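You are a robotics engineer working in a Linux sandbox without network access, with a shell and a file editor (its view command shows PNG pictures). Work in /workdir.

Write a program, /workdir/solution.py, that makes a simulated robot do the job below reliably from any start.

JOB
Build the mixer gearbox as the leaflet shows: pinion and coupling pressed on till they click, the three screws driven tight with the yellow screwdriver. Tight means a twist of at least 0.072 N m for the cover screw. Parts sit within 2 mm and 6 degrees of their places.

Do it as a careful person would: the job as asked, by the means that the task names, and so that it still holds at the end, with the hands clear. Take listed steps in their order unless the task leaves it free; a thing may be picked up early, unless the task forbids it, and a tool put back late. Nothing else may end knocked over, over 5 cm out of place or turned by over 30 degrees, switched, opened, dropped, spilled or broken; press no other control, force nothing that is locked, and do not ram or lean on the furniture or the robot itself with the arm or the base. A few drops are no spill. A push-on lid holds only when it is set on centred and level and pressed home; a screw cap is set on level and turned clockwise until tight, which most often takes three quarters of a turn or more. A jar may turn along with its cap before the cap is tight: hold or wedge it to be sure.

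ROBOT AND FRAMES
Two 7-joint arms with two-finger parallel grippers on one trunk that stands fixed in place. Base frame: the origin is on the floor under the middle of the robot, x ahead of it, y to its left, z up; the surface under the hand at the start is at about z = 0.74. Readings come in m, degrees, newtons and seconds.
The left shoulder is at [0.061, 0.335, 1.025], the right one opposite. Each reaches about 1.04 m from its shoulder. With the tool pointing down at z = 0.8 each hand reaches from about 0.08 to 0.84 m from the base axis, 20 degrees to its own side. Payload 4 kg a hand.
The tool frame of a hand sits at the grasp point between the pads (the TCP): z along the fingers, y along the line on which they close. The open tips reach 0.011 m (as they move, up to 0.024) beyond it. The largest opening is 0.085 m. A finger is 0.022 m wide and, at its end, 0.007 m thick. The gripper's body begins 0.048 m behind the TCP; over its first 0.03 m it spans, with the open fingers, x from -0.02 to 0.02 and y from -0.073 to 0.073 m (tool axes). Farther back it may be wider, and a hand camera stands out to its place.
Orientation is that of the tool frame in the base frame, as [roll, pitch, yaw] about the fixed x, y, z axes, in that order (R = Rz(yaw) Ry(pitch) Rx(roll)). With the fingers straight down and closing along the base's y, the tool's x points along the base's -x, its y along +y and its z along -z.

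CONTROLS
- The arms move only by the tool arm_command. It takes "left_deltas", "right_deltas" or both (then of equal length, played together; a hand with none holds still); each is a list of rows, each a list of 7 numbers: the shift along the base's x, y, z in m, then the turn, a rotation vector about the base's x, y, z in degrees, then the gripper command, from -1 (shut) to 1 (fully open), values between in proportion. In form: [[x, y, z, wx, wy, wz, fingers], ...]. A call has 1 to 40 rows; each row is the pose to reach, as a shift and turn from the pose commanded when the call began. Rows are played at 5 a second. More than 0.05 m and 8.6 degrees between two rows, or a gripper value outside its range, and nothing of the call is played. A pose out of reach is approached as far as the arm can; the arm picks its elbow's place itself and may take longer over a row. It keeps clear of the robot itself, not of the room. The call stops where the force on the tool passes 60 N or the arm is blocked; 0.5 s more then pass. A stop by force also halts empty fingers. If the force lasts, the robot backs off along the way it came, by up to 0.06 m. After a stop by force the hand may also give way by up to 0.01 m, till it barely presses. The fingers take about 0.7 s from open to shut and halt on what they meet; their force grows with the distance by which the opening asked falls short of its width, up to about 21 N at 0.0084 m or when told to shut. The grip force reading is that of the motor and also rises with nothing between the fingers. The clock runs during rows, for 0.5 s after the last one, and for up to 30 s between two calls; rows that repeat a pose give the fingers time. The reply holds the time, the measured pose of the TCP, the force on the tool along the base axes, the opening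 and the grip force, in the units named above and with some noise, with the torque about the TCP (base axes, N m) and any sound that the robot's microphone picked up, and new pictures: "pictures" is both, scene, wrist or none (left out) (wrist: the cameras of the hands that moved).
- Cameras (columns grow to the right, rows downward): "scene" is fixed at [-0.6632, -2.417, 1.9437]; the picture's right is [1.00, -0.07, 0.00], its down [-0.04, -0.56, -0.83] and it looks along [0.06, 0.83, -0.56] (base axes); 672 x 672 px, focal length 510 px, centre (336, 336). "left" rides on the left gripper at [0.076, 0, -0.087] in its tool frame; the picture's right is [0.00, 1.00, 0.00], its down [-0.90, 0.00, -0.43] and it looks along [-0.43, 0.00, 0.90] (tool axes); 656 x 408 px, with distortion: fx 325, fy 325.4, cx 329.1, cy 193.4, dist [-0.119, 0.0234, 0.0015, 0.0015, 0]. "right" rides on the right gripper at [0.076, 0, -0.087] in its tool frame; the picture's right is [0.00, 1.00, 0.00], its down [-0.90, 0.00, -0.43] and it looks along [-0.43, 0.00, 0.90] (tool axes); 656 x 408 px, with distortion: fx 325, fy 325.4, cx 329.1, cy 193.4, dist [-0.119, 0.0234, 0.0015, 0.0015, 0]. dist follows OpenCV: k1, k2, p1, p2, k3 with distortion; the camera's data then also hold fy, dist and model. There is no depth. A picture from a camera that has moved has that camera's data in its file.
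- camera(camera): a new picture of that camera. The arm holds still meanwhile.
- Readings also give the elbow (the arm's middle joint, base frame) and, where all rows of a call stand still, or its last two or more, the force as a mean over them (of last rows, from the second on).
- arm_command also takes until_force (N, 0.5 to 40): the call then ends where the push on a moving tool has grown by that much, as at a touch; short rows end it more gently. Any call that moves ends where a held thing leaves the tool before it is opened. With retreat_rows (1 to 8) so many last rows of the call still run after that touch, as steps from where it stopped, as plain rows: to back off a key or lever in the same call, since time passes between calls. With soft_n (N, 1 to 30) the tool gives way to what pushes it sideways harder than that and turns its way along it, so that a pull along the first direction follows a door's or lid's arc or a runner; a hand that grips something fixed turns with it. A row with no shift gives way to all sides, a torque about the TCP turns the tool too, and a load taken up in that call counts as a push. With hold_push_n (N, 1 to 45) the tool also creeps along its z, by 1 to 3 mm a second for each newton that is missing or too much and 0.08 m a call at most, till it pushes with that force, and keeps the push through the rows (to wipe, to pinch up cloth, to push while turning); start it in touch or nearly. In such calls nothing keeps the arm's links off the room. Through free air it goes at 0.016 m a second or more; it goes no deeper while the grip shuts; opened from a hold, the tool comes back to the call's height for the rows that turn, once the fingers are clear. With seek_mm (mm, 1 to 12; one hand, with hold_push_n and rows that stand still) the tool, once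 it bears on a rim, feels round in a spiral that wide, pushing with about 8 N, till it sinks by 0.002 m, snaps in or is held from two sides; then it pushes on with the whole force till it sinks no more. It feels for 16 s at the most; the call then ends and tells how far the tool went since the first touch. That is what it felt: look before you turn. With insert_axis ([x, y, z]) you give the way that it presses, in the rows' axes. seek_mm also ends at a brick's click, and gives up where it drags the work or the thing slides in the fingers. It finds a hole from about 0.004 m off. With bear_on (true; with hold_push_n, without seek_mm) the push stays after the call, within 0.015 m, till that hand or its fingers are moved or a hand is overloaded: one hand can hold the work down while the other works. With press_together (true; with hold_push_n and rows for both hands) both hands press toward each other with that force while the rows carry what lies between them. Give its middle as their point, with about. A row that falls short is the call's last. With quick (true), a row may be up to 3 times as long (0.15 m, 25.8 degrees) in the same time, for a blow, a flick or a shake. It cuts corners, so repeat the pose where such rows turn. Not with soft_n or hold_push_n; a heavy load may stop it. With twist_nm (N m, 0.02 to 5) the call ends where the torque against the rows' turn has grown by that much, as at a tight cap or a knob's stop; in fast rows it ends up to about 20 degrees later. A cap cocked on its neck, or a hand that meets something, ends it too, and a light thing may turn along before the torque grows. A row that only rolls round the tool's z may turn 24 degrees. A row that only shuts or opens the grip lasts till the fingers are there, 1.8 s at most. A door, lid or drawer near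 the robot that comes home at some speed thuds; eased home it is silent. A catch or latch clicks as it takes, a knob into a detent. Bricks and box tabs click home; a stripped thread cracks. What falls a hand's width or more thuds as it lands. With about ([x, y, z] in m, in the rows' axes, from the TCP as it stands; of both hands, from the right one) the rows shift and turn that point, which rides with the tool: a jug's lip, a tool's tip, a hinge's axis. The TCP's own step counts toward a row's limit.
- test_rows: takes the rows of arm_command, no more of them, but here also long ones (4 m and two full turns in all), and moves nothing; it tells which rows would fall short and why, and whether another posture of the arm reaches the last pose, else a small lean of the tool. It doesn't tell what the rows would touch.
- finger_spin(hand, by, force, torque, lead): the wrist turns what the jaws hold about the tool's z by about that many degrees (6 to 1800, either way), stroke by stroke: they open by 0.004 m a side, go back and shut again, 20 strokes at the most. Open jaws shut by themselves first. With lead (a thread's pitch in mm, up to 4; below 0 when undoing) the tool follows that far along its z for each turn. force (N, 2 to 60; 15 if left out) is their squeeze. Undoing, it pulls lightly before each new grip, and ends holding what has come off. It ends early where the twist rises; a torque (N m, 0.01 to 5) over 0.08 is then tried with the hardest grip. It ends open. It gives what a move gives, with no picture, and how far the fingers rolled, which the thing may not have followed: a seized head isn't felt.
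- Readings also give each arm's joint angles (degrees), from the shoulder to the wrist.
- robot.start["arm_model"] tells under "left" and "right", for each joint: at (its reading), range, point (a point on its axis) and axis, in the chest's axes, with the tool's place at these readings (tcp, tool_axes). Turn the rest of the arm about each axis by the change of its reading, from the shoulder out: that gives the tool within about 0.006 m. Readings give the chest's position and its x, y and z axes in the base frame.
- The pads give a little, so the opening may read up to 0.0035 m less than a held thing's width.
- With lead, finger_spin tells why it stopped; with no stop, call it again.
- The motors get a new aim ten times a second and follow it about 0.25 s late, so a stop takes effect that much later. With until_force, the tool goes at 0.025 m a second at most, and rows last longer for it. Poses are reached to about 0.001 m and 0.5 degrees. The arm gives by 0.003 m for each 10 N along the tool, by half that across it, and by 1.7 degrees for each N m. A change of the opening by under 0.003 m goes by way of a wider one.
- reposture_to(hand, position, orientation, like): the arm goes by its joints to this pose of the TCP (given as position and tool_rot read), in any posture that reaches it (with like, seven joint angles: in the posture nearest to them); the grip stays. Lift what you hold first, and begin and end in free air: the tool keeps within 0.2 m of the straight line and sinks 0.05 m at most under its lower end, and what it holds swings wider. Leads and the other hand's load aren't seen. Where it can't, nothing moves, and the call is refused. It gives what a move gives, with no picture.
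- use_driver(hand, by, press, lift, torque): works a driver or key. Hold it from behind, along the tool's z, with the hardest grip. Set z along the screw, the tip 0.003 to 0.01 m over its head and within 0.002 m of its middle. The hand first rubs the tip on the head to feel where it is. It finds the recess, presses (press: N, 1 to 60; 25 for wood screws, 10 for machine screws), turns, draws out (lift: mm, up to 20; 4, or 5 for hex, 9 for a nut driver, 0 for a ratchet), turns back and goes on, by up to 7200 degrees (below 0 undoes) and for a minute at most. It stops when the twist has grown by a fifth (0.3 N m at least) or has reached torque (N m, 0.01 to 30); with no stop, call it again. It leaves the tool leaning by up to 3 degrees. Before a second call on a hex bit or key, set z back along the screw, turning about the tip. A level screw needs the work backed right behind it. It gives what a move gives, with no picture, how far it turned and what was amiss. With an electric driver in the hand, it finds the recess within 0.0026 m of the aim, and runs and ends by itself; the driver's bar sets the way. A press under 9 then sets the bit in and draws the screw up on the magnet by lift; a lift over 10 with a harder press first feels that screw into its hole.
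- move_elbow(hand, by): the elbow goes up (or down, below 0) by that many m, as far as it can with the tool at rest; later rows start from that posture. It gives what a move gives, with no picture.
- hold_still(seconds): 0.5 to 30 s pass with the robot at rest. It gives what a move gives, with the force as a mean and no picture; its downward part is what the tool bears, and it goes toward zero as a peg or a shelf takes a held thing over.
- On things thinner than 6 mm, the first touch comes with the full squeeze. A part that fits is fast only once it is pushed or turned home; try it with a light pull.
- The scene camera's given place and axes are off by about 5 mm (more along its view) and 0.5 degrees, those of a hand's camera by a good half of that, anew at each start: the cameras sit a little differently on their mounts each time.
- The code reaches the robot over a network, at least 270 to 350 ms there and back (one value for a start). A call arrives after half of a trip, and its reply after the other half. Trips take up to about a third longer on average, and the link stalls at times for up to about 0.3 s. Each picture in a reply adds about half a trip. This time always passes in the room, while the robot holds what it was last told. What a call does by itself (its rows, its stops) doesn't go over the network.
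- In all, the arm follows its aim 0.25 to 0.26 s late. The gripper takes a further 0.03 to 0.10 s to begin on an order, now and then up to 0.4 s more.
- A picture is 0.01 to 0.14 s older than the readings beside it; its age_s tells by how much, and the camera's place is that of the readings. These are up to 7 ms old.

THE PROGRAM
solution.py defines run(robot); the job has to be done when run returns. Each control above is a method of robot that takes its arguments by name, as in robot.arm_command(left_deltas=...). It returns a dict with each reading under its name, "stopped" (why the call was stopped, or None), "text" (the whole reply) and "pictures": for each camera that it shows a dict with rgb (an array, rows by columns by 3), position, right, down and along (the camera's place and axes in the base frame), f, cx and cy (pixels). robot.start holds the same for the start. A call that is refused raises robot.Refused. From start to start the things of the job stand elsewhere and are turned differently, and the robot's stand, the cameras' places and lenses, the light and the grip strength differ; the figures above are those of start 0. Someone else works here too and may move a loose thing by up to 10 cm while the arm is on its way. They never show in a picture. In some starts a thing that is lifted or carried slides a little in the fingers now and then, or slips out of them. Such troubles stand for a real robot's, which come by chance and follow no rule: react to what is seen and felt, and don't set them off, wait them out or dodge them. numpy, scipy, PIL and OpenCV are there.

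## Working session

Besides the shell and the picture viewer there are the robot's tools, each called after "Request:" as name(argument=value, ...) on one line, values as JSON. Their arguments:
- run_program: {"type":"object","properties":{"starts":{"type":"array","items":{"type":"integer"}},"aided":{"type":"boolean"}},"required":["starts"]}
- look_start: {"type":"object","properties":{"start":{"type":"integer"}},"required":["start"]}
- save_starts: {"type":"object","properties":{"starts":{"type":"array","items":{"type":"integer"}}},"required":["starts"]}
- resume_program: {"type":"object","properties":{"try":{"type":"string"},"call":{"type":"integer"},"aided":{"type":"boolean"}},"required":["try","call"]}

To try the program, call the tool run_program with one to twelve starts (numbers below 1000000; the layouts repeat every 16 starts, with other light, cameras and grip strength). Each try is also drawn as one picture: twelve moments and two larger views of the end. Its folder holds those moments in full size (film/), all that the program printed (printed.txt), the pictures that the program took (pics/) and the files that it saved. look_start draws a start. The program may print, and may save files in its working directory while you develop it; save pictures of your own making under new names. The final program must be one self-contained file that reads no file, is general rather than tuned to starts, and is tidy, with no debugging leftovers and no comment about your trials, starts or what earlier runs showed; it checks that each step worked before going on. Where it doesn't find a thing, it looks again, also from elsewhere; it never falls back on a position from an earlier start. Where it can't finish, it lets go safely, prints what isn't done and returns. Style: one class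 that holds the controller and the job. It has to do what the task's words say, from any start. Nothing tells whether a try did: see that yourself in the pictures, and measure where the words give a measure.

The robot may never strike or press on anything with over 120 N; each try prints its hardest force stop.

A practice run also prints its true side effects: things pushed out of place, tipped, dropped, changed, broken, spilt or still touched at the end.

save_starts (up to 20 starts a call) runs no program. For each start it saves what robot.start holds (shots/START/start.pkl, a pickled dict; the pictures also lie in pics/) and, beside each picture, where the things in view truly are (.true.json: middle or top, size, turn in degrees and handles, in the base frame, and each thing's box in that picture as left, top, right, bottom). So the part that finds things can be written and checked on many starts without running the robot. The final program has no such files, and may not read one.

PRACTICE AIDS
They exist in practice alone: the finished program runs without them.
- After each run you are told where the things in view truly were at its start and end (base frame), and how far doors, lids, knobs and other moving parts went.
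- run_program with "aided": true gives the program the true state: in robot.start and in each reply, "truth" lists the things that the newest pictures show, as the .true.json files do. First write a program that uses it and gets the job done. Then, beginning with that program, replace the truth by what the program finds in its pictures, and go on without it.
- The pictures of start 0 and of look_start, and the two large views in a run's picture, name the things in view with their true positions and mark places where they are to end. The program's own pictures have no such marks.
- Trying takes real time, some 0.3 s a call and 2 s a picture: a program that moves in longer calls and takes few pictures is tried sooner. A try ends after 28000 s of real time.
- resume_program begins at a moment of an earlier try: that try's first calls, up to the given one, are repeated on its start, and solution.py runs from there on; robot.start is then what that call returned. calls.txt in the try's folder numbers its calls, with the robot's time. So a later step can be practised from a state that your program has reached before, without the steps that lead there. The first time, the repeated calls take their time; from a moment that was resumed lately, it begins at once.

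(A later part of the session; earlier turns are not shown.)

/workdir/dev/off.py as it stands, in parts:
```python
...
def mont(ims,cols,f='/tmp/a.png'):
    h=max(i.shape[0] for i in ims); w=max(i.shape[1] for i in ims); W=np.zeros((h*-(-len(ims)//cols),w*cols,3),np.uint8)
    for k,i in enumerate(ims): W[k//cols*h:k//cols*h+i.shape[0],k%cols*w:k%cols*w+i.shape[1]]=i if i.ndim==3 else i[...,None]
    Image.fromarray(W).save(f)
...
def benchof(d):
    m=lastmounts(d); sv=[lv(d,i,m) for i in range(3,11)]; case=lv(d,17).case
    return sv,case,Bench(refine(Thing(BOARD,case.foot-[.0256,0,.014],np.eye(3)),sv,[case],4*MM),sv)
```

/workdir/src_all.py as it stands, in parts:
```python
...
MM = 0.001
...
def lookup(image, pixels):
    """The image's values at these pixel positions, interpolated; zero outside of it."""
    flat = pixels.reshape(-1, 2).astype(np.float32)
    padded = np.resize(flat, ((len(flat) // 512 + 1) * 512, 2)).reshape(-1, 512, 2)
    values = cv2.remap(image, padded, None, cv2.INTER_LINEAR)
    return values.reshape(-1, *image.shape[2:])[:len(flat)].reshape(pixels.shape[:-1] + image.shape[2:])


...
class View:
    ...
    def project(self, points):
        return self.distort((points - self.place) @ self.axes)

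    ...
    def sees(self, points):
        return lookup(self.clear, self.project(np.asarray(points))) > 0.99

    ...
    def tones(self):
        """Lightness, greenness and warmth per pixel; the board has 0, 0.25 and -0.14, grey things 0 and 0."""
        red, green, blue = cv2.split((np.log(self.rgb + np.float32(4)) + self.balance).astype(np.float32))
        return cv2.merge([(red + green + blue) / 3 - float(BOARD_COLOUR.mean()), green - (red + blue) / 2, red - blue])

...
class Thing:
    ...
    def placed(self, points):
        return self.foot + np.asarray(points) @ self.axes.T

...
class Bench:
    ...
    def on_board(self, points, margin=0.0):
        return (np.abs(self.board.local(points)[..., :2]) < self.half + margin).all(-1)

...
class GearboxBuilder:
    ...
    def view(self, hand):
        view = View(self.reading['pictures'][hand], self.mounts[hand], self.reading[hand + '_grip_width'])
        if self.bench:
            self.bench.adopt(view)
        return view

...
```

View /tmp/a.png

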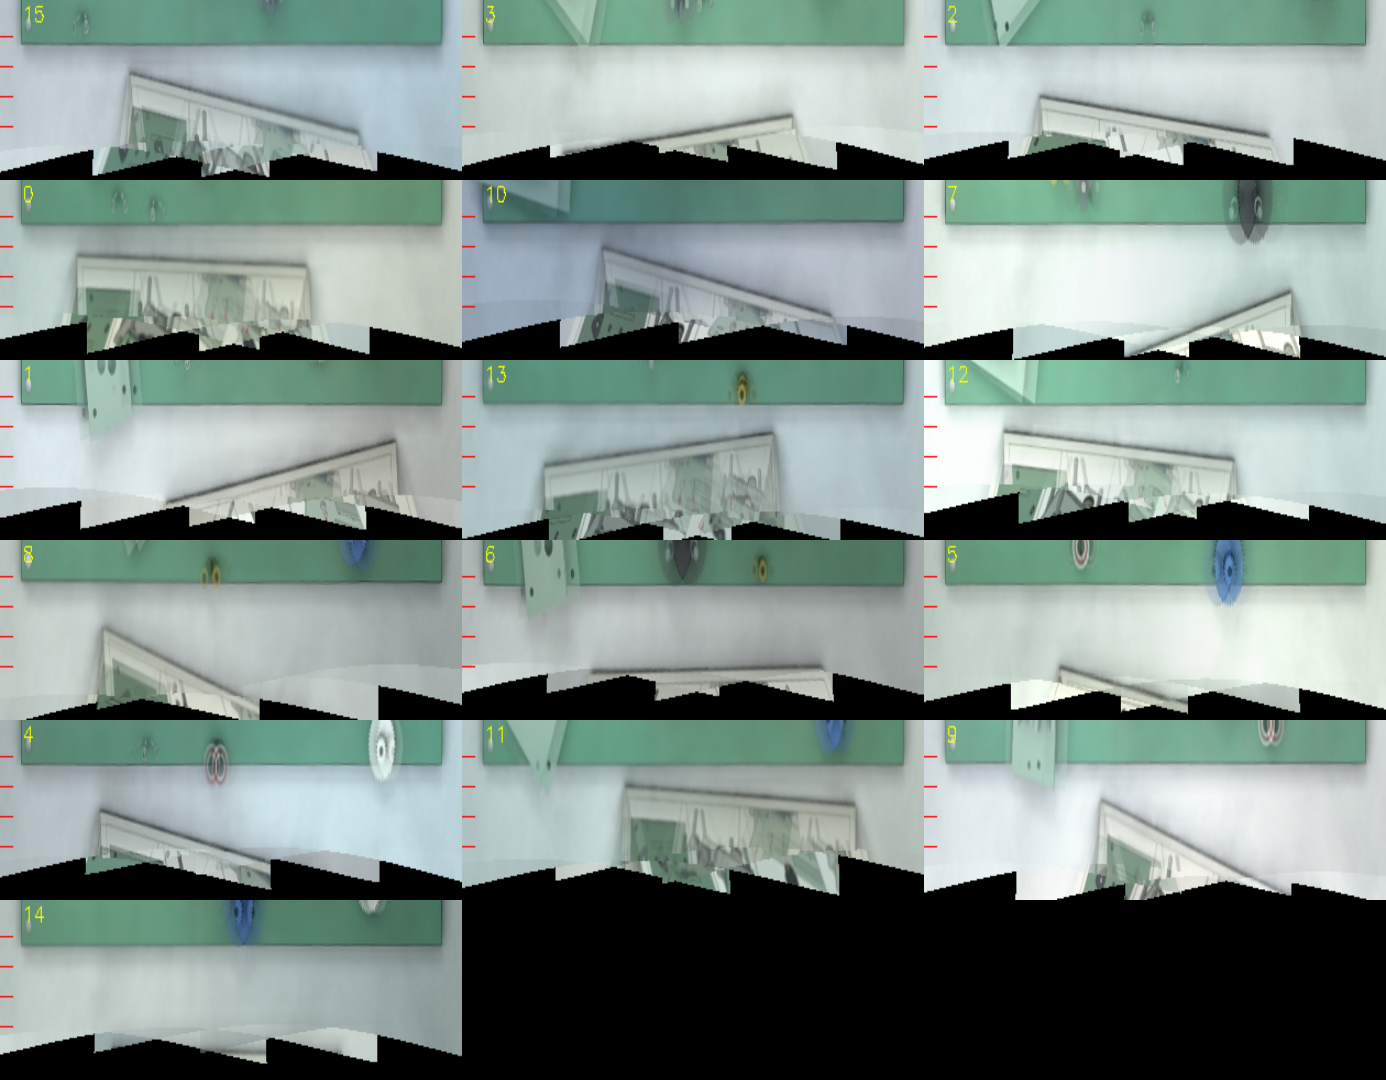

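```bash
cd /workdir; cp -r src /tmp/src_029; cat src/b_view.py; cat src/c_shape.py; cat /tmp/ed.py; cat /tmp/v13.py; cat /tmp/w3.py
```

```text
# ---------------------------------------------------------------- pictures

BOARD_COLOUR = np.log([95.0, 130.0, 109.0])


def lookup(image, pixels):
    """The image's values at these pixel positions, interpolated; zero outside of it."""
    flat = pixels.reshape(-1, 2).astype(np.float32)
    padded = np.resize(flat, ((len(flat) // 512 + 1) * 512, 2)).reshape(-1, 512, 2)
    values = cv2.remap(image, padded, None, cv2.INTER_LINEAR)
    return values.reshape(-1, *image.shape[2:])[:len(flat)].reshape(pixels.shape[:-1] + image.shape[2:])


def level_grid(centre, yaw, half_sizes, step):
    a, b = (np.arange(-round(half / step), round(half / step) + 1) * step for half in half_sizes)
    return centre + a[:, None, None] * level(yaw) + b[None, :, None] * level(yaw + 90)


class View:
    """A picture with its camera. mount is the camera's shift and turn on its mount, shared by its views."""

    def __init__(self, picture, mount, opening=None):
        self.mount = mount
        self.given_place = np.array(picture['position'], float)
        self.given_axes = Rotation.from_matrix(
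            np.column_stack([picture['right'], picture['down'], picture['along']])).as_matrix()
        self.focal = np.array([picture['f'], picture.get('fy', picture['f'])])
        self.centre = np.array([picture['cx'], picture['cy']])
        self.distortion = np.array(picture.get('dist', [0.0] * 5), float)
        self.rgb = np.ascontiguousarray(picture['rgb'])
        self.clear = np.ones(self.rgb.shape[:2], np.float32)
        self.seams, self.tensors = np.zeros((*self.clear.shape, 2), np.float32), {}
        self.tint = np.zeros(3, np.float32)  # the tones of grey things, once they are known
        if opening is not None:
            self.mask_fingers(opening)
        logs = np.log(self.rgb[::4, ::4][self.clear[::4, ::4] > 0] + 4.0)
        board = logs[(logs[:, 1] - (logs[:, 0] + logs[:, 2]) / 2 > 0.22) & (logs[:, 1] > 3.9)]
        self.balance = BOARD_COLOUR - np.median(board, axis=0) if len(board) > 300 else np.zeros(3)

    @property
    def place(self):
        return self.given_place + self.given_axes @ self.mount[:3]

    @property
    def axes(self):
        return self.given_axes @ cv2.Rodrigues(self.mount[3:].copy())[0]

    def distort(self, local):
        depth = np.maximum(local[..., 2], 1e-3)
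        x, y = local[..., 0] / depth, local[..., 1] / depth
        k1, k2, p1, p2, k3 = self.distortion
        r2 = np.minimum(x * x + y * y, 4.0)
        gain = 1 + r2 * (k1 + r2 * (k2 + r2 * k3))
        return np.stack([x * gain + 2 * p1 * x * y + p2 * (r2 + 2 * x * x),
                         y * gain + 2 * p2 * x * y + p1 * (r2 + 2 * y * y)], -1) * self.focal + self.centre

    def project(self, points):
        return self.distort((points - self.place) @ self.axes)

    def ray(self, pixel):
        matrix = np.array([[self.focal[0], 0, self.centre[0]], [0, self.focal[1], self.centre[1]], [0, 0, 1]])
        x, y = cv2.undistortPoints(np.array([[pixel]], float), matrix, self.distortion).ravel()
        return unit(self.axes @ [x, y, 1])

    def scale(self, point):
        """Pixels per m at this point."""
        return self.focal[0] / np.linalg.norm(point - self.place)

    def sees(self, points):
        return lookup(self.clear, self.project(np.asarray(points))) > 0.99

    def mask_fingers(self, opening):
        down = np.cross(CAMERA_ALONG, [0, -1, 0])
        camera = np.column_stack([[0, 1, 0], -down, CAMERA_ALONG])
        for box in finger_boxes(opening):
            pixels = self.distort((box - CAMERA_PLACE - camera @ self.mount[:3]) @ camera)
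            cv2.fillConvexPoly(self.clear, cv2.convexHull(pixels.astype(np.int32)), 0)
        self.clear[-25:] = 0
        self.clear = cv2.erode(self.clear, np.ones((9, 9)), borderValue=0)

    def overlook(self, lines):
        """Has the edges along these lines in the room count for nothing."""
        for start, end in lines:
            points = np.linspace(start, end, 80)
            pixels, seen = self.project(points), self.sees(points)
            for i in np.flatnonzero(seen[:-1] | seen[1:]):
                normal = unit(pixels[i + 1] - pixels[i])[::-1] * [1, -1]
                cv2.line(self.seams, *np.round(pixels[i:i + 2]).astype(int).tolist(), normal.tolist(),
                         round(2 * MM * self.scale(points[i])) + 3)

    def counts(self, pixels, normals):
        return abs(dot(lookup(self.seams, pixels), normals)) < 0.9

    @cached_property
    def tones(self):
        """Lightness, greenness and warmth per pixel; the board has 0, 0.25 and -0.14, grey things 0 and 0."""
        red, green, blue = cv2.split((np.log(self.rgb + np.float32(4)) + self.balance).astype(np.float32))
        return cv2.merge([(red + green + blue) / 3 - float(BOARD_COLOUR.mean()), green - (red + blue) / 2, red - blue])

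    def colour(self, name):
        """How much each pixel looks like this material, from 0 to 1."""
        light, green, warm = cv2.split(cv2.GaussianBlur(self.tones - self.tint, (0, 0), 0.8))
        ramps = {'blue': [(warm, -0.3, -0.5)],
                 'brass': [(warm, 0.25, 0.5), (green, 0.0, 0.12)],
                 'red': [(green, -0.05, -0.11), (warm, 0.1, 0.2)],
                 'white': [(warm + green, 0.04, 0.075), (warm, 0.24, 0.18), (green, 0.13, 0.07), (light, -0.1, 0.15)],
                 'black': [(green, 0.11, 0.06), (abs(warm), 0.2, 0.13), (light, 0.05, -0.1)],
                 'slate': [(green, 0.11, 0.06), (abs(warm + 0.08), 0.07, 0.03), (light, 0.3, 0.15)],
                 'pale': [(abs(green - 0.1), 0.06, 0.03), (abs(warm), 0.15, 0.1), (light, -0.15, 0.05)],
                 'steel': [(warm + green, 0.1, -0.02), (abs(warm), 0.3, 0.2)]}[name]
        return np.prod([ramp(*terms) for terms in ramps], axis=0).astype(np.float32)

    def tensor(self, blur):
        """The products xx, xy and yy of the colour gradient, scaled so that a step of 1 gives 1."""
        blur = 0.7 * 1.4 ** max(0, round(np.log(blur / 0.7) / np.log(1.4)))
        if blur not in self.tensors:
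            smooth = cv2.GaussianBlur(self.tones * np.float32([1, 1.5, 0.7]), (0, 0), blur)
            gx, gy = (cv2.Scharr(smooth, -1, *d, scale=2.5 * np.hypot(blur, 1.0) / 32) for d in ((1, 0), (0, 1)))
            self.tensors[blur] = cv2.merge([(gx * gx).sum(2), (gx * gy).sum(2), (gy * gy).sum(2)])
        return self.tensors[blur]


def find_board(views, height, size):
    """Centre and bearing of the green board's short side."""
    step = 0.004
    grid = level_grid(np.array([0.6, 0.0, height]), 0, (0.5, 0.75), step)
    green = np.zeros(grid.shape[:2], np.uint8)
    for view in views:
        green |= view.sees(grid) & (lookup(view.tones[..., 1], view.project(grid)) > 0.13)
    green = cv2.morphologyEx(green, cv2.MORPH_OPEN, np.ones((3, 3))).astype(np.float32)
    best = (0, None, None)
    for yaw in sorted(range(-30, 31, 2), key=abs):
        offsets = level_grid(np.zeros(3), 0, (0.42, 0.42), step)
        inside = (np.abs(offsets @ level(yaw)) < size[0] / 2) & (np.abs(offsets @ level(yaw + 90)) < size[1] / 2)
        cover = cv2.filter2D(green, -1, inside.astype(np.float32) / inside.sum(), borderType=cv2.BORDER_CONSTANT)
        if cover.max() > best[0] + 0.002:
            best = (cover.max(), grid[cover > cover.max() - 0.001].mean(0), yaw)
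    return best[1:] if best[0] > 0.4 else None


def find_holes(view, holes, radius, search):
    """Pixels of dark round holes that lie within search of the given points, all by about the same shift."""
    step = 0.4 * MM
    span = round(1.75 * radius / step)
    distance = np.hypot(*np.mgrid[-span:span + 1, -span:span + 1]) * step
    disc, ring = (distance < radius).astype(np.float32), ((distance > radius) & (distance < 1.75 * radius)).astype(np.float32)
    lightness = np.exp(view.tones[..., 0] - 0.3)
    grids = [level_grid(hole, 0, (search + 3 * radius,) * 2, step) for hole in holes]
    contrasts = []
    for grid in grids:
        patch = lookup(lightness, view.project(grid))
        mean = cv2.filter2D(patch, -1, ring / ring.sum())
        spread = np.sqrt(np.maximum(cv2.filter2D(patch * patch, -1, ring / ring.sum()) - mean * mean, 0))
        clear = cv2.erode(view.sees(grid).astype(np.uint8), np.ones((2 * span + 1,) * 2), borderValue=0)
        contrast = mean - cv2.filter2D(patch, -1, disc / disc.sum())
        contrasts.append((contrast * clear, np.clip(contrast - spread, 0, 0.3) * clear))
    total = sum(cv2.dilate(even, np.ones((9, 9))) for _, even in contrasts)
    i, j = np.unravel_index(cv2.blur(total, (5, 5)).argmax(), total.shape)
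    found = {}
    for index, (grid, (contrast, even)) in enumerate(zip(grids, contrasts)):
        window = np.s_[max(i - 8, 0):i + 9, max(j - 8, 0):j + 9]
        if even[window].max() > 0.1:
            weight = np.maximum(contrast[window] - 0.75 * contrast[window].max(), 0)
            found[index] = view.project((grid[window] * weight[..., None]).sum((0, 1)) / weight.sum())
    return found


def find_bit(view, near, search):
    """The pixel, within search of near, at which the held screwdriver's black bit joins its shaft; or None."""
    offsets = np.arange(-search - 8, search + 8, 0.25)
    pixels = near + np.stack(np.meshgrid(offsets, offsets), -1)
    light = np.minimum(np.exp(lookup(view.tones[..., 0], pixels)), 0.65)

    def mean(right, down, width, height):
        return np.roll(cv2.blur(light, (4 * width + 1, 4 * height + 1)), (-round(4 * down), -round(4 * right)), (0, 1))

    contrast = (mean(-5.5, -2, 2, 4) + mean(5.5, -2, 2, 4) + 2 * mean(0, 1.5, 8, 3)) / 4 - mean(0, -2, 9, 4)
    contrast *= np.linalg.norm(pixels - near, axis=-1) < search
    weight = np.maximum(contrast - 0.9 * contrast.max(), 0)
    weight *= np.linalg.norm(pixels - pixels.reshape(-1, 2)[contrast.argmax()], axis=-1) < 3
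    return (pixels * weight[..., None]).sum((0, 1)) / weight.sum() if contrast.max() > 0.06 else None

# ---------------------------------------------------------------- shapes and how they are fitted to pictures

def disc(radius, x=0.0, y=0.0):
    angles = np.linspace(0, 2 * np.pi, int(np.clip(3 * radius, 16, 48)), endpoint=False)
    return np.column_stack([x + radius * np.cos(angles), y + radius * np.sin(angles)])


def rectangle(x0, x1, y0, y1):
    return np.array([(x0, y0), (x1, y0), (x1, y1), (x0, y1)], float)


def rounded_triangle(reach, radius):
    lobes = [[reach * level(lobe)[:2] + radius * level(lobe + a)[:2] for a in range(-60, 61, 15)] for lobe in (0, 120, 240)]
    return np.concatenate(lobes)


class Shape:
    """Convex prisms (outline, low, high) and round marks on their ends (x, y, z, radius, facing), in mm.

    The origin is the middle of the underside. holds are the bands of height at which it may be gripped, flats the
    bearings along which the jaws must close unless it is round, tilts the angles at which it may come to rest and
    steady the tilt from which it rights itself. grain is the size of detail that a fit should smooth over."""

    def __init__(self, name, colour, prisms, marks=(), holds=(), flats=(), tilts=(), steady=0, grain=0.4, spacing=2.0):
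        self.name, self.colour, self.flats, self.tilts, self.steady = name, colour, flats, tilts, steady
        self.holds, self.grain = np.array(holds) * MM, grain * MM
        self.prisms = [(outline * MM, low * MM, high * MM) for outline, low, high in prisms]
        self.corners = np.array([(*xy, z) for outline, *ends in self.prisms for xy in outline for z in ends])
        self.height = self.corners[:, 2].max()
        self.radius = np.hypot(*self.corners[:, :2].T).max()
        self.extent = np.hypot(self.radius, self.height / 2)
        faces, samples = [], []

        def edge(start, end, first, second, sharp):
            count = max(1, round(np.linalg.norm(end - start) / (spacing * MM)))
            samples.extend([*(start + (end - start) * (i + 0.5) / count), *((end - start) / count), *first, *second, sharp]
                           for i in range(count))

        for outline, low, high in self.prisms:
            ring = np.column_stack([outline, np.zeros(len(outline))])
            following = np.roll(ring, -1, axis=0)
            normals = unit(np.cross(following - ring, UP))
            for a, b, normal, before in zip(ring, following, normals, np.roll(normals, 1, axis=0)):
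                edge(a + low * UP, b + low * UP, normal, -UP, True)
                edge(a + high * UP, b + high * UP, normal, UP, True)
                edge(a + low * UP, a + high * UP, normal, before, normal @ before < 0.5)
            faces.append((np.vstack([normals, UP, -UP]), np.r_[(normals * ring).sum(1), high, -low] - 0.15 * MM))
        for x, y, z, radius, facing in marks:
            ring = np.insert(disc(radius, x, y), 2, z, axis=1) * MM
            for a, b in zip(ring, np.roll(ring, -1, axis=0)):
                edge(a, b, facing * UP, facing * UP, True)
        samples = np.array(samples)
        self.points, self.tangents, self.first, self.second = (samples[:, i:i + 3] for i in (0, 3, 6, 9))
        self.sharp = samples[:, 12] > 0
        self.normals, self.limits = (np.concatenate(part) for part in zip(*faces))
        self.starts = np.cumsum([0] + [len(limits) for _, limits in faces[:-1]])

    def entries(self, points, ways):
        """At which share of these ways from the points each prism is entered; infinite where it is missed."""
        slope = ways @ self.normals.T + 1e-12
        share = (self.limits - points @ self.normals.T) / slope
        enter = np.maximum.reduceat(np.where(slope < 0, share, 0), self.starts, axis=-1)
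        return np.where(enter < np.minimum.reduceat(np.where(slope > 0, share, 1), self.starts, axis=-1), enter, np.inf)

    def hides(self, points, eye):
        return np.isfinite(self.entries(points, eye - points)).any(-1)

    def edges(self, eye):
        """The points, with their tangents, of the edges that an eye in the shape's frame sees."""
        first, second = (((eye - self.points) * normals).sum(1) > 0 for normals in (self.first, self.second))
        shown = np.flatnonzero(np.where(self.sharp, first | second, first ^ second))
        shown = shown[~self.hides(self.points[shown], eye)]
        return self.points[shown], self.tangents[shown]


@dataclass(eq=False)
class Thing:
    """A shape at a place. slack is how unsure its height (m) and its tilt (degrees) are."""
    shape: Shape
    foot: np.ndarray
    axes: np.ndarray
    slack: tuple = (0.01 * MM, 0.01)
    match: float = 0.0
    evidence: float = 0.0

    @property
    def axis(self):
        return self.axes[:, 2]

    @property
    def tilt(self):
        return np.degrees(np.arccos(np.clip(self.axis[2], -1, 1)))

    @property
    def middle(self):
        return self.foot + self.axis * self.shape.height / 2

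    def placed(self, points):
        return self.foot + np.asarray(points) @ self.axes.T

    def local(self, points):
        return (np.asarray(points) - self.foot) @ self.axes

    def moved(self, shift, rotation=np.eye(3)):
        return replace(self, foot=self.middle + shift + rotation @ (self.foot - self.middle), axes=rotation @ self.axes)

    def hides(self, points, eye):
        return self.shape.hides(self.local(points), self.local(eye))

    def core(self, share):
        """Its corners, drawn in towards the middle."""
        return self.middle + share * (self.placed(self.shape.corners) - self.middle)

    def clashes(self, other):
        return other.hides(self.core(0.5), self.core(0.55)).any()

    def tops(self, points):
        """The height of its top over these points; 0 beside it."""
        return np.maximum(1 - self.shape.entries(self.local(points * [1, 1, 0] + UP), -self.axes[2]).min(-1), 0)

    def outline(self, view, blockers=()):
        """Its visible edge points in the room and in the picture, with their normals and lengths in pixels."""
        points, tangents = self.shape.edges(self.local(view.place))
        points, tangents = self.placed(points), tangents @ self.axes.T
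        shown = view.sees(points)
        sight = unit(view.place - self.middle)
        for other in blockers:
            offset = other.middle - self.middle
            if np.linalg.norm(offset - sight * max(offset @ sight, 0)) < self.shape.extent + other.shape.extent:
                shown &= ~other.hides(points, view.place)
        points, pixels = points[shown], view.project(points[shown])
        steps = view.project(points + tangents[shown]) - pixels
        lengths = np.linalg.norm(steps, axis=1) + 1e-9
        normals = steps[:, ::-1] * [1, -1] / lengths[:, None]
        return points, pixels, normals, lengths * np.maximum(view.counts(pixels, normals), 0.3)


def edge_energy(view, thing, pixels, normals, blur=0.0):
    """The squared gradient across an edge less that along it, and its share of the whole gradient."""
    tensor = lookup(view.tensor(max(blur, thing.shape.grain) * view.scale(thing.middle)), pixels)
    x, y = normals[..., 0], normals[..., 1]
    across = ((x * x - y * y) * (tensor[..., 0] - tensor[..., 2]) + 4 * x * y * tensor[..., 1]) * view.counts(pixels, normals)
    return across, across / (tensor[..., 0] + tensor[..., 2] + 0.07 ** 2)


def nearest_edges(view, thing, pixels, normals, width):
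    """How many pixels along each normal the best edge within about width lies, and how good an edge it is."""
    offsets = np.arange(-round(4 * width) - 1, round(4 * width) + 2) * 0.5
    across, share = edge_energy(view, thing, pixels[:, None] + normals[:, None] * offsets[:, None], normals[:, None])
    strength = np.sqrt(np.maximum(across, 0))
    before, at, after = strength[:, :-2], strength[:, 1:-1], strength[:, 2:]
    misses = offsets[1:-1] + np.clip(0.25 * (before - after) / np.minimum(before - 2 * at + after, -1e-9), -0.5, 0.5)
    rating = ((at >= before) & (at > after)) * share[:, 1:-1] * (at + 0.1) / (at + 0.15) * np.exp(-0.5 * (misses / width) ** 2)
    best = np.arange(len(pixels)), rating.argmax(1)
    return misses[best], rating[best]


def rated(thing, views, blockers=()):
    """The thing with the share of its edges that the pictures show (match) and the weight of that (evidence)."""
    agreement = length = 0.0
    for view in views:
        _, pixels, normals, lengths = thing.outline(view, blockers)
        if len(pixels):
            width = max(0.8, 0.6 * MM * view.scale(thing.middle))
            agreement += nearest_edges(view, thing, pixels, normals, width)[1] @ lengths
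            length += lengths.sum()
    return replace(thing, match=agreement / (length + 10), evidence=(agreement - 0.1 * length) / np.sqrt(length + 10))


def slide(thing, views, shifts, blockers=(), blur=0.0):
    """The thing moved by the one of these shifts at which its edges agree best with the pictures."""
    agreement, length = np.zeros(len(shifts)), 10.0
    for view in views:
        _, pixels, normals, lengths = thing.outline(view, blockers)
        if len(pixels):
            moves = view.project(thing.middle + shifts) - view.project(thing.middle)
            agreement += edge_energy(view, thing, pixels + moves[:, None], normals, blur)[1] @ lengths
            length += lengths.sum()
    return replace(thing.moved(shifts[agreement.argmax()]), evidence=agreement.max() / np.sqrt(length))


def refine(thing, views, blockers=(), reach=2 * MM):
    """The thing with its edges drawn onto the nearest edges of the pictures, and rated."""
    stiffness = 1 / np.array([5 * MM, 5 * MM, thing.slack[0], *np.radians([thing.slack[1]] * 2), 0.3]) ** 2
    total = np.zeros(6)
    for span in reach * np.array([1, 0.8, 0.6, 0.4, 0.3]):
        matrix, vector = np.diag(stiffness), -stiffness * total
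        for view in views:
            points, pixels, normals, lengths = thing.outline(view, blockers)
            if len(points):
                misses, rating = nearest_edges(view, thing, pixels, normals, max(1.0, span * view.scale(thing.middle)))
                pull = np.stack([((view.project(points + d) - pixels) * normals).sum(1) / 1e-4 for d in np.eye(3) * 1e-4], 1)
                jacobian = np.hstack([pull, np.cross(points - thing.middle, pull)])
                weighted = jacobian * (rating * lengths / 3)[:, None]
                matrix, vector = matrix + weighted.T @ jacobian, vector + weighted.T @ misses
        step = np.linalg.solve(matrix, vector)
        total += step
        thing = thing.moved(step[:3], cv2.Rodrigues(step[3:].copy())[0])
    return rated(thing, views, blockers)


def strongest(things, count=None):
    ranked = sorted((thing for thing in things if thing), key=lambda thing: -thing.evidence)
    return ranked[:count] if count else next(iter(ranked), None)


def level_shifts(reach, step):
    shifts = level_grid(np.zeros(3), 0, (reach, reach), step).reshape(-1, 3)
    return shifts[np.linalg.norm(shifts, axis=1) <= reach + step / 2]


def sub(f,a,b):
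    f='/workdir/src/'+[x for x in __import__('os').listdir('/workdir/src') if x.startswith(f+'_') and x.endswith('.py')][0] if len(f)==1 else f
    s=open(f).read(); assert s.count(a)==1,(f,a[:80],s.count(a)); open(f,'w').write(s.replace(a,b))
def between(f,a,b,new):
    f='/workdir/src/'+[x for x in __import__('os').listdir('/workdir/src') if x.startswith(f+'_') and x.endswith('.py')][0] if len(f)==1 else f
    s=open(f).read(); assert s.count(a)==1,(a,s.count(a)); i=s.index(a); j=s.index(b,i+1) if b else len(s); open(f,'w').write(s[:i]+new+s[j:])
exec(open('/workdir/dev/off.py').read())
import time
def job(d,n):
    sv,case,B=benchof(d); k=lv(d,n); j=GearboxBuilder.__new__(GearboxBuilder)
    j.bench,j.case,j.loose,j.mounted,j.ceiling,j.setbacks,j.struck=B,case,k.loose,k.mounted,.884,Counter(),[]
    k0=lv(d,17); j.clutter=B.clutter(sv,[case]+k0.loose); j.driver_home=[t for t in k0.loose if t.shape is DRIVER][0]
    j.pose=lambda h:hand_pose(h,MIDWAY[h],180,0); return j,sv
def show(p): return p and (p.take.hand,p.take.pose.round(3),p.take.posture,'w%.0f'%(p.grip.width*1000),p.put.pose.round(3),p.goal and p.goal.middle)
if __name__=='__main__':
  j,sv=job('/workdir/runs/025_start21',17); m=lastmounts('/workdir/runs/025_start21'); s2=[lv('/workdir/runs/025_start21',i,m) for i in range(52,60)]; [j.bench.adopt(v) for v in s2]
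  j.mounted=s2[0].mounted; j.loose=j.bench.find([DRIVER,COUPLING],s2,j.fixed()); t=[t for t in j.loose if t.shape is DRIVER][0]; print(t.middle,t.axis)
  t0=time.time(); print(show(j.plan(t,None)),time.time()-t0)
  j,sv=job('/workdir/runs/025_start20',94); m=lastmounts('/workdir/runs/025_start20'); s2=[lv('/workdir/runs/025_start20',i,m) for i in (92,93,94)]
  t=[t for t in j.loose if t.shape is SCREW][0]; t=j.relist(t,j.bench.locate(SCREW,t.middle,s2,j.besides(t))); print(t.middle-j.case.foot,t.axis)
  t0=time.time()
  try: print(show(j.plan(t,j.goal(SCREW_SEATS[2]))),time.time()-t0)
  except Crowded as e: print(e,time.time()-t0)
  mont([full(v,[t]) for v in s2],2)
exec(open('/tmp/v13.py').read().split("if __name__")[0])
cv2.setNumThreads(1)
CASES={32:(SHORT_BUSH,(18,-1.5,77.6)),34:(LONG_BUSH,(23.4,91.6,10)),36:(SCREW,(-4,62.5,105.6)),37:(LONG_BUSH,(-35.8,-33.7,63.1)),38:(PINION,(-39.3,51.4,62.6)),39:(PINION,(-44,40,9)),40:(SHORT_BUSH,(-34.1,-2.4,59.3)),44:(LONG_BUSH,(-24,93.2,9.1)),45:(PINION,(22.8,58.1,62.5)),47:(SCREW,(6,41,100.4))}
for s in map(int,sys.argv[1:]):
    d=f'runs/026_start{s}'; shape,p=CASES[s]; m=lastmounts(d)
    ns=[int(f.split('/v_')[1][:3]) for f in sorted(glob.glob(d+'/v_*survey.pkl'))][-40:-32]
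    if s in (47,): ns=[int(f.split('/v_')[1][:3]) for f in sorted(glob.glob(d+'/v_*survey.pkl'))][-8:]
    j,sv=job(d,ns[0]); vs=[lv(d,n,m) for n in ns]; [j.bench.adopt(v) for v in vs]
    k=lv(d,ns[-1]+1) if glob.glob(f'{d}/v_{ns[-1]+1:03d}_*') else vs[-1]
    j.loose=[t for t in k.loose if t.shape is not shape and t.shape is not SCREW]
    true=j.case.foot+np.array(p)*MM
    for perched in (False,True):
        t0=time.time(); F=j.bench.find([shape],vs,j.fixed()+j.loose,perched)
        print(s,shape.name,'perched' if perched else 'ground','%.0fs'%(time.time()-t0),[('%s m%.2f e%.1f t%.0f'%(((f.middle-true)*1000).round(1),f.match,f.evidence,f.tilt)) for f in F],flush=True)
        for f in F:
            if np.linalg.norm(f.middle-true)<.004:
                j.loose.append(f); t0=time.time(); seat=[q for q in GEAR_TRAIN+SCREW_SEATS[::-1] if q.shape is shape][0]
                try: pl=j.plan(f,j.goal(seat)); print('    plan',show(pl),pl.take.slanting,'%.0fs'%(time.time()-t0)); j.loose.remove(f)
                except Crowded as e: print('    ',e,'%.0fs'%(time.time()-t0))
```

```bash
cd /workdir; cat > /tmp/a3.py <<'E'
exec(open('/workdir/dev/off.py').read())
import time
def find_leaflet(self, views):
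    aside, best = np.arange(-0.4, 0.4, 0.005), []
    for slope in np.arange(-0.25, 0.25, 0.005):
        ahead = self.half[0] + np.arange(0.015, 0.12, MM)
        strip = self.board.placed(np.stack(np.broadcast_arrays(ahead[:, None] + slope * aside, aside, 0.0), -1))
        lines = [np.where(view.sees(strip), lookup(view.tones[..., 0], view.project(strip)), 0) for view in views]
        dark = np.max([np.minimum(np.roll(l, 4, 0), np.roll(l, -4, 0)) - l for l in lines], axis=0) 
        dark = np.clip(dark,0,0.2) * ~self.on_board(strip, 0.012)
        score = cv2.blur(dark, (60, 1), borderType=cv2.BORDER_CONSTANT).max(1)
        best.append((score.max(), ahead[score.argmax()], slope))
    return max(best)
ims=[]
seen=Counter()
for d in sorted(glob.glob('/workdir/runs/02[2-9]_start*'))[::-1]:
    s=int(d.split('start')[1])
    if seen[s%16]>=2 or not glob.glob(d+'/v_017*'): continue
    try: sv,case,b=benchof(d)
    except Exception as e: print(d,e); continue
    seen[s%16]+=1
    t0=time.time(); sc,a,sl=find_leaflet(b,sv); print(s,s%16,'%.3f %.0f %.3f'%(sc,(a-.164)*1000,sl),'%.1f'%(time.time()-t0),flush=True)
    xs=np.arange(0.14,0.28,0.001); ys=np.arange(-0.42,0.42,0.002)
    g=b.board.placed(np.stack(np.broadcast_arrays(xs[:,None],ys,0.0),-1))
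    tot=0;w=0
    for v in sv:
        wt=v.sees(g)*(0.3/np.linalg.norm(g-v.place,axis=-1))**8
        tot=tot+wt[...,None]*lookup(v.rgb.astype(np.float32),v.project(g)); w=w+wt
    im=(tot/(w[...,None]+1e-9)).astype(np.uint8).copy()
    for k in range(0,len(ys),12): cv2.circle(im,(k,round((a+sl*ys[k]-.14)*1000)),1,(255,0,0),-1)
    cv2.putText(im,'%d %.3f'%(s%16,sc),(20,14),0,.5,(255,255,0),1)
    ims.append((s%16,im))
mont([i for _,i in sorted(ims,key=lambda q:q[0])],4)
E
python /tmp/a3.py | sort -k2,2n
```

```text
48 0 0.200 30 0.025 2.9
48 0 0.200 31 0.025 3.2
33 1 0.200 59 -0.105 3.1
49 1 0.200 59 -0.110 3.3
34 2 0.200 53 0.070 2.8
50 2 0.200 53 0.075 3.4
35 3 0.186 63 -0.065 3.1
51 3 0.197 63 -0.060 3.3
20 4 0.200 62 0.120 3.3
36 4 0.200 63 0.125 3.1
21 5 0.163 78 0.100 3.0
37 5 0.158 78 0.090 3.1
22 6 0.200 62 -0.005 3.0
38 6 0.200 62 -0.015 3.1
39 7 0.104 86 -0.145 3.6
55 7 0.191 86 -0.145 2.9
24 8 0.131 76 0.175 3.0
40 8 0.186 76 0.175 3.5
25 9 0.200 48 0.180 2.9
9 9 0.146 48 0.185 2.9
26 10 0.200 38 0.115 2.8
58 10 0.200 38 0.115 3.0
11 11 0.200 24 0.020 3.4
27 11 0.200 23 0.025 3.2
28 12 0.200 36 0.055 2.8
44 12 0.200 36 0.055 3.4
29 13 0.200 33 -0.040 2.7
45 13 0.200 32 -0.045 3.2
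14 14 0.058 76 0.000 2.9
14 14 0.086 76 0.000 3.0
47 15 0.200 42 0.090 3.3
63 15 0.200 41 0.110 4.1
```

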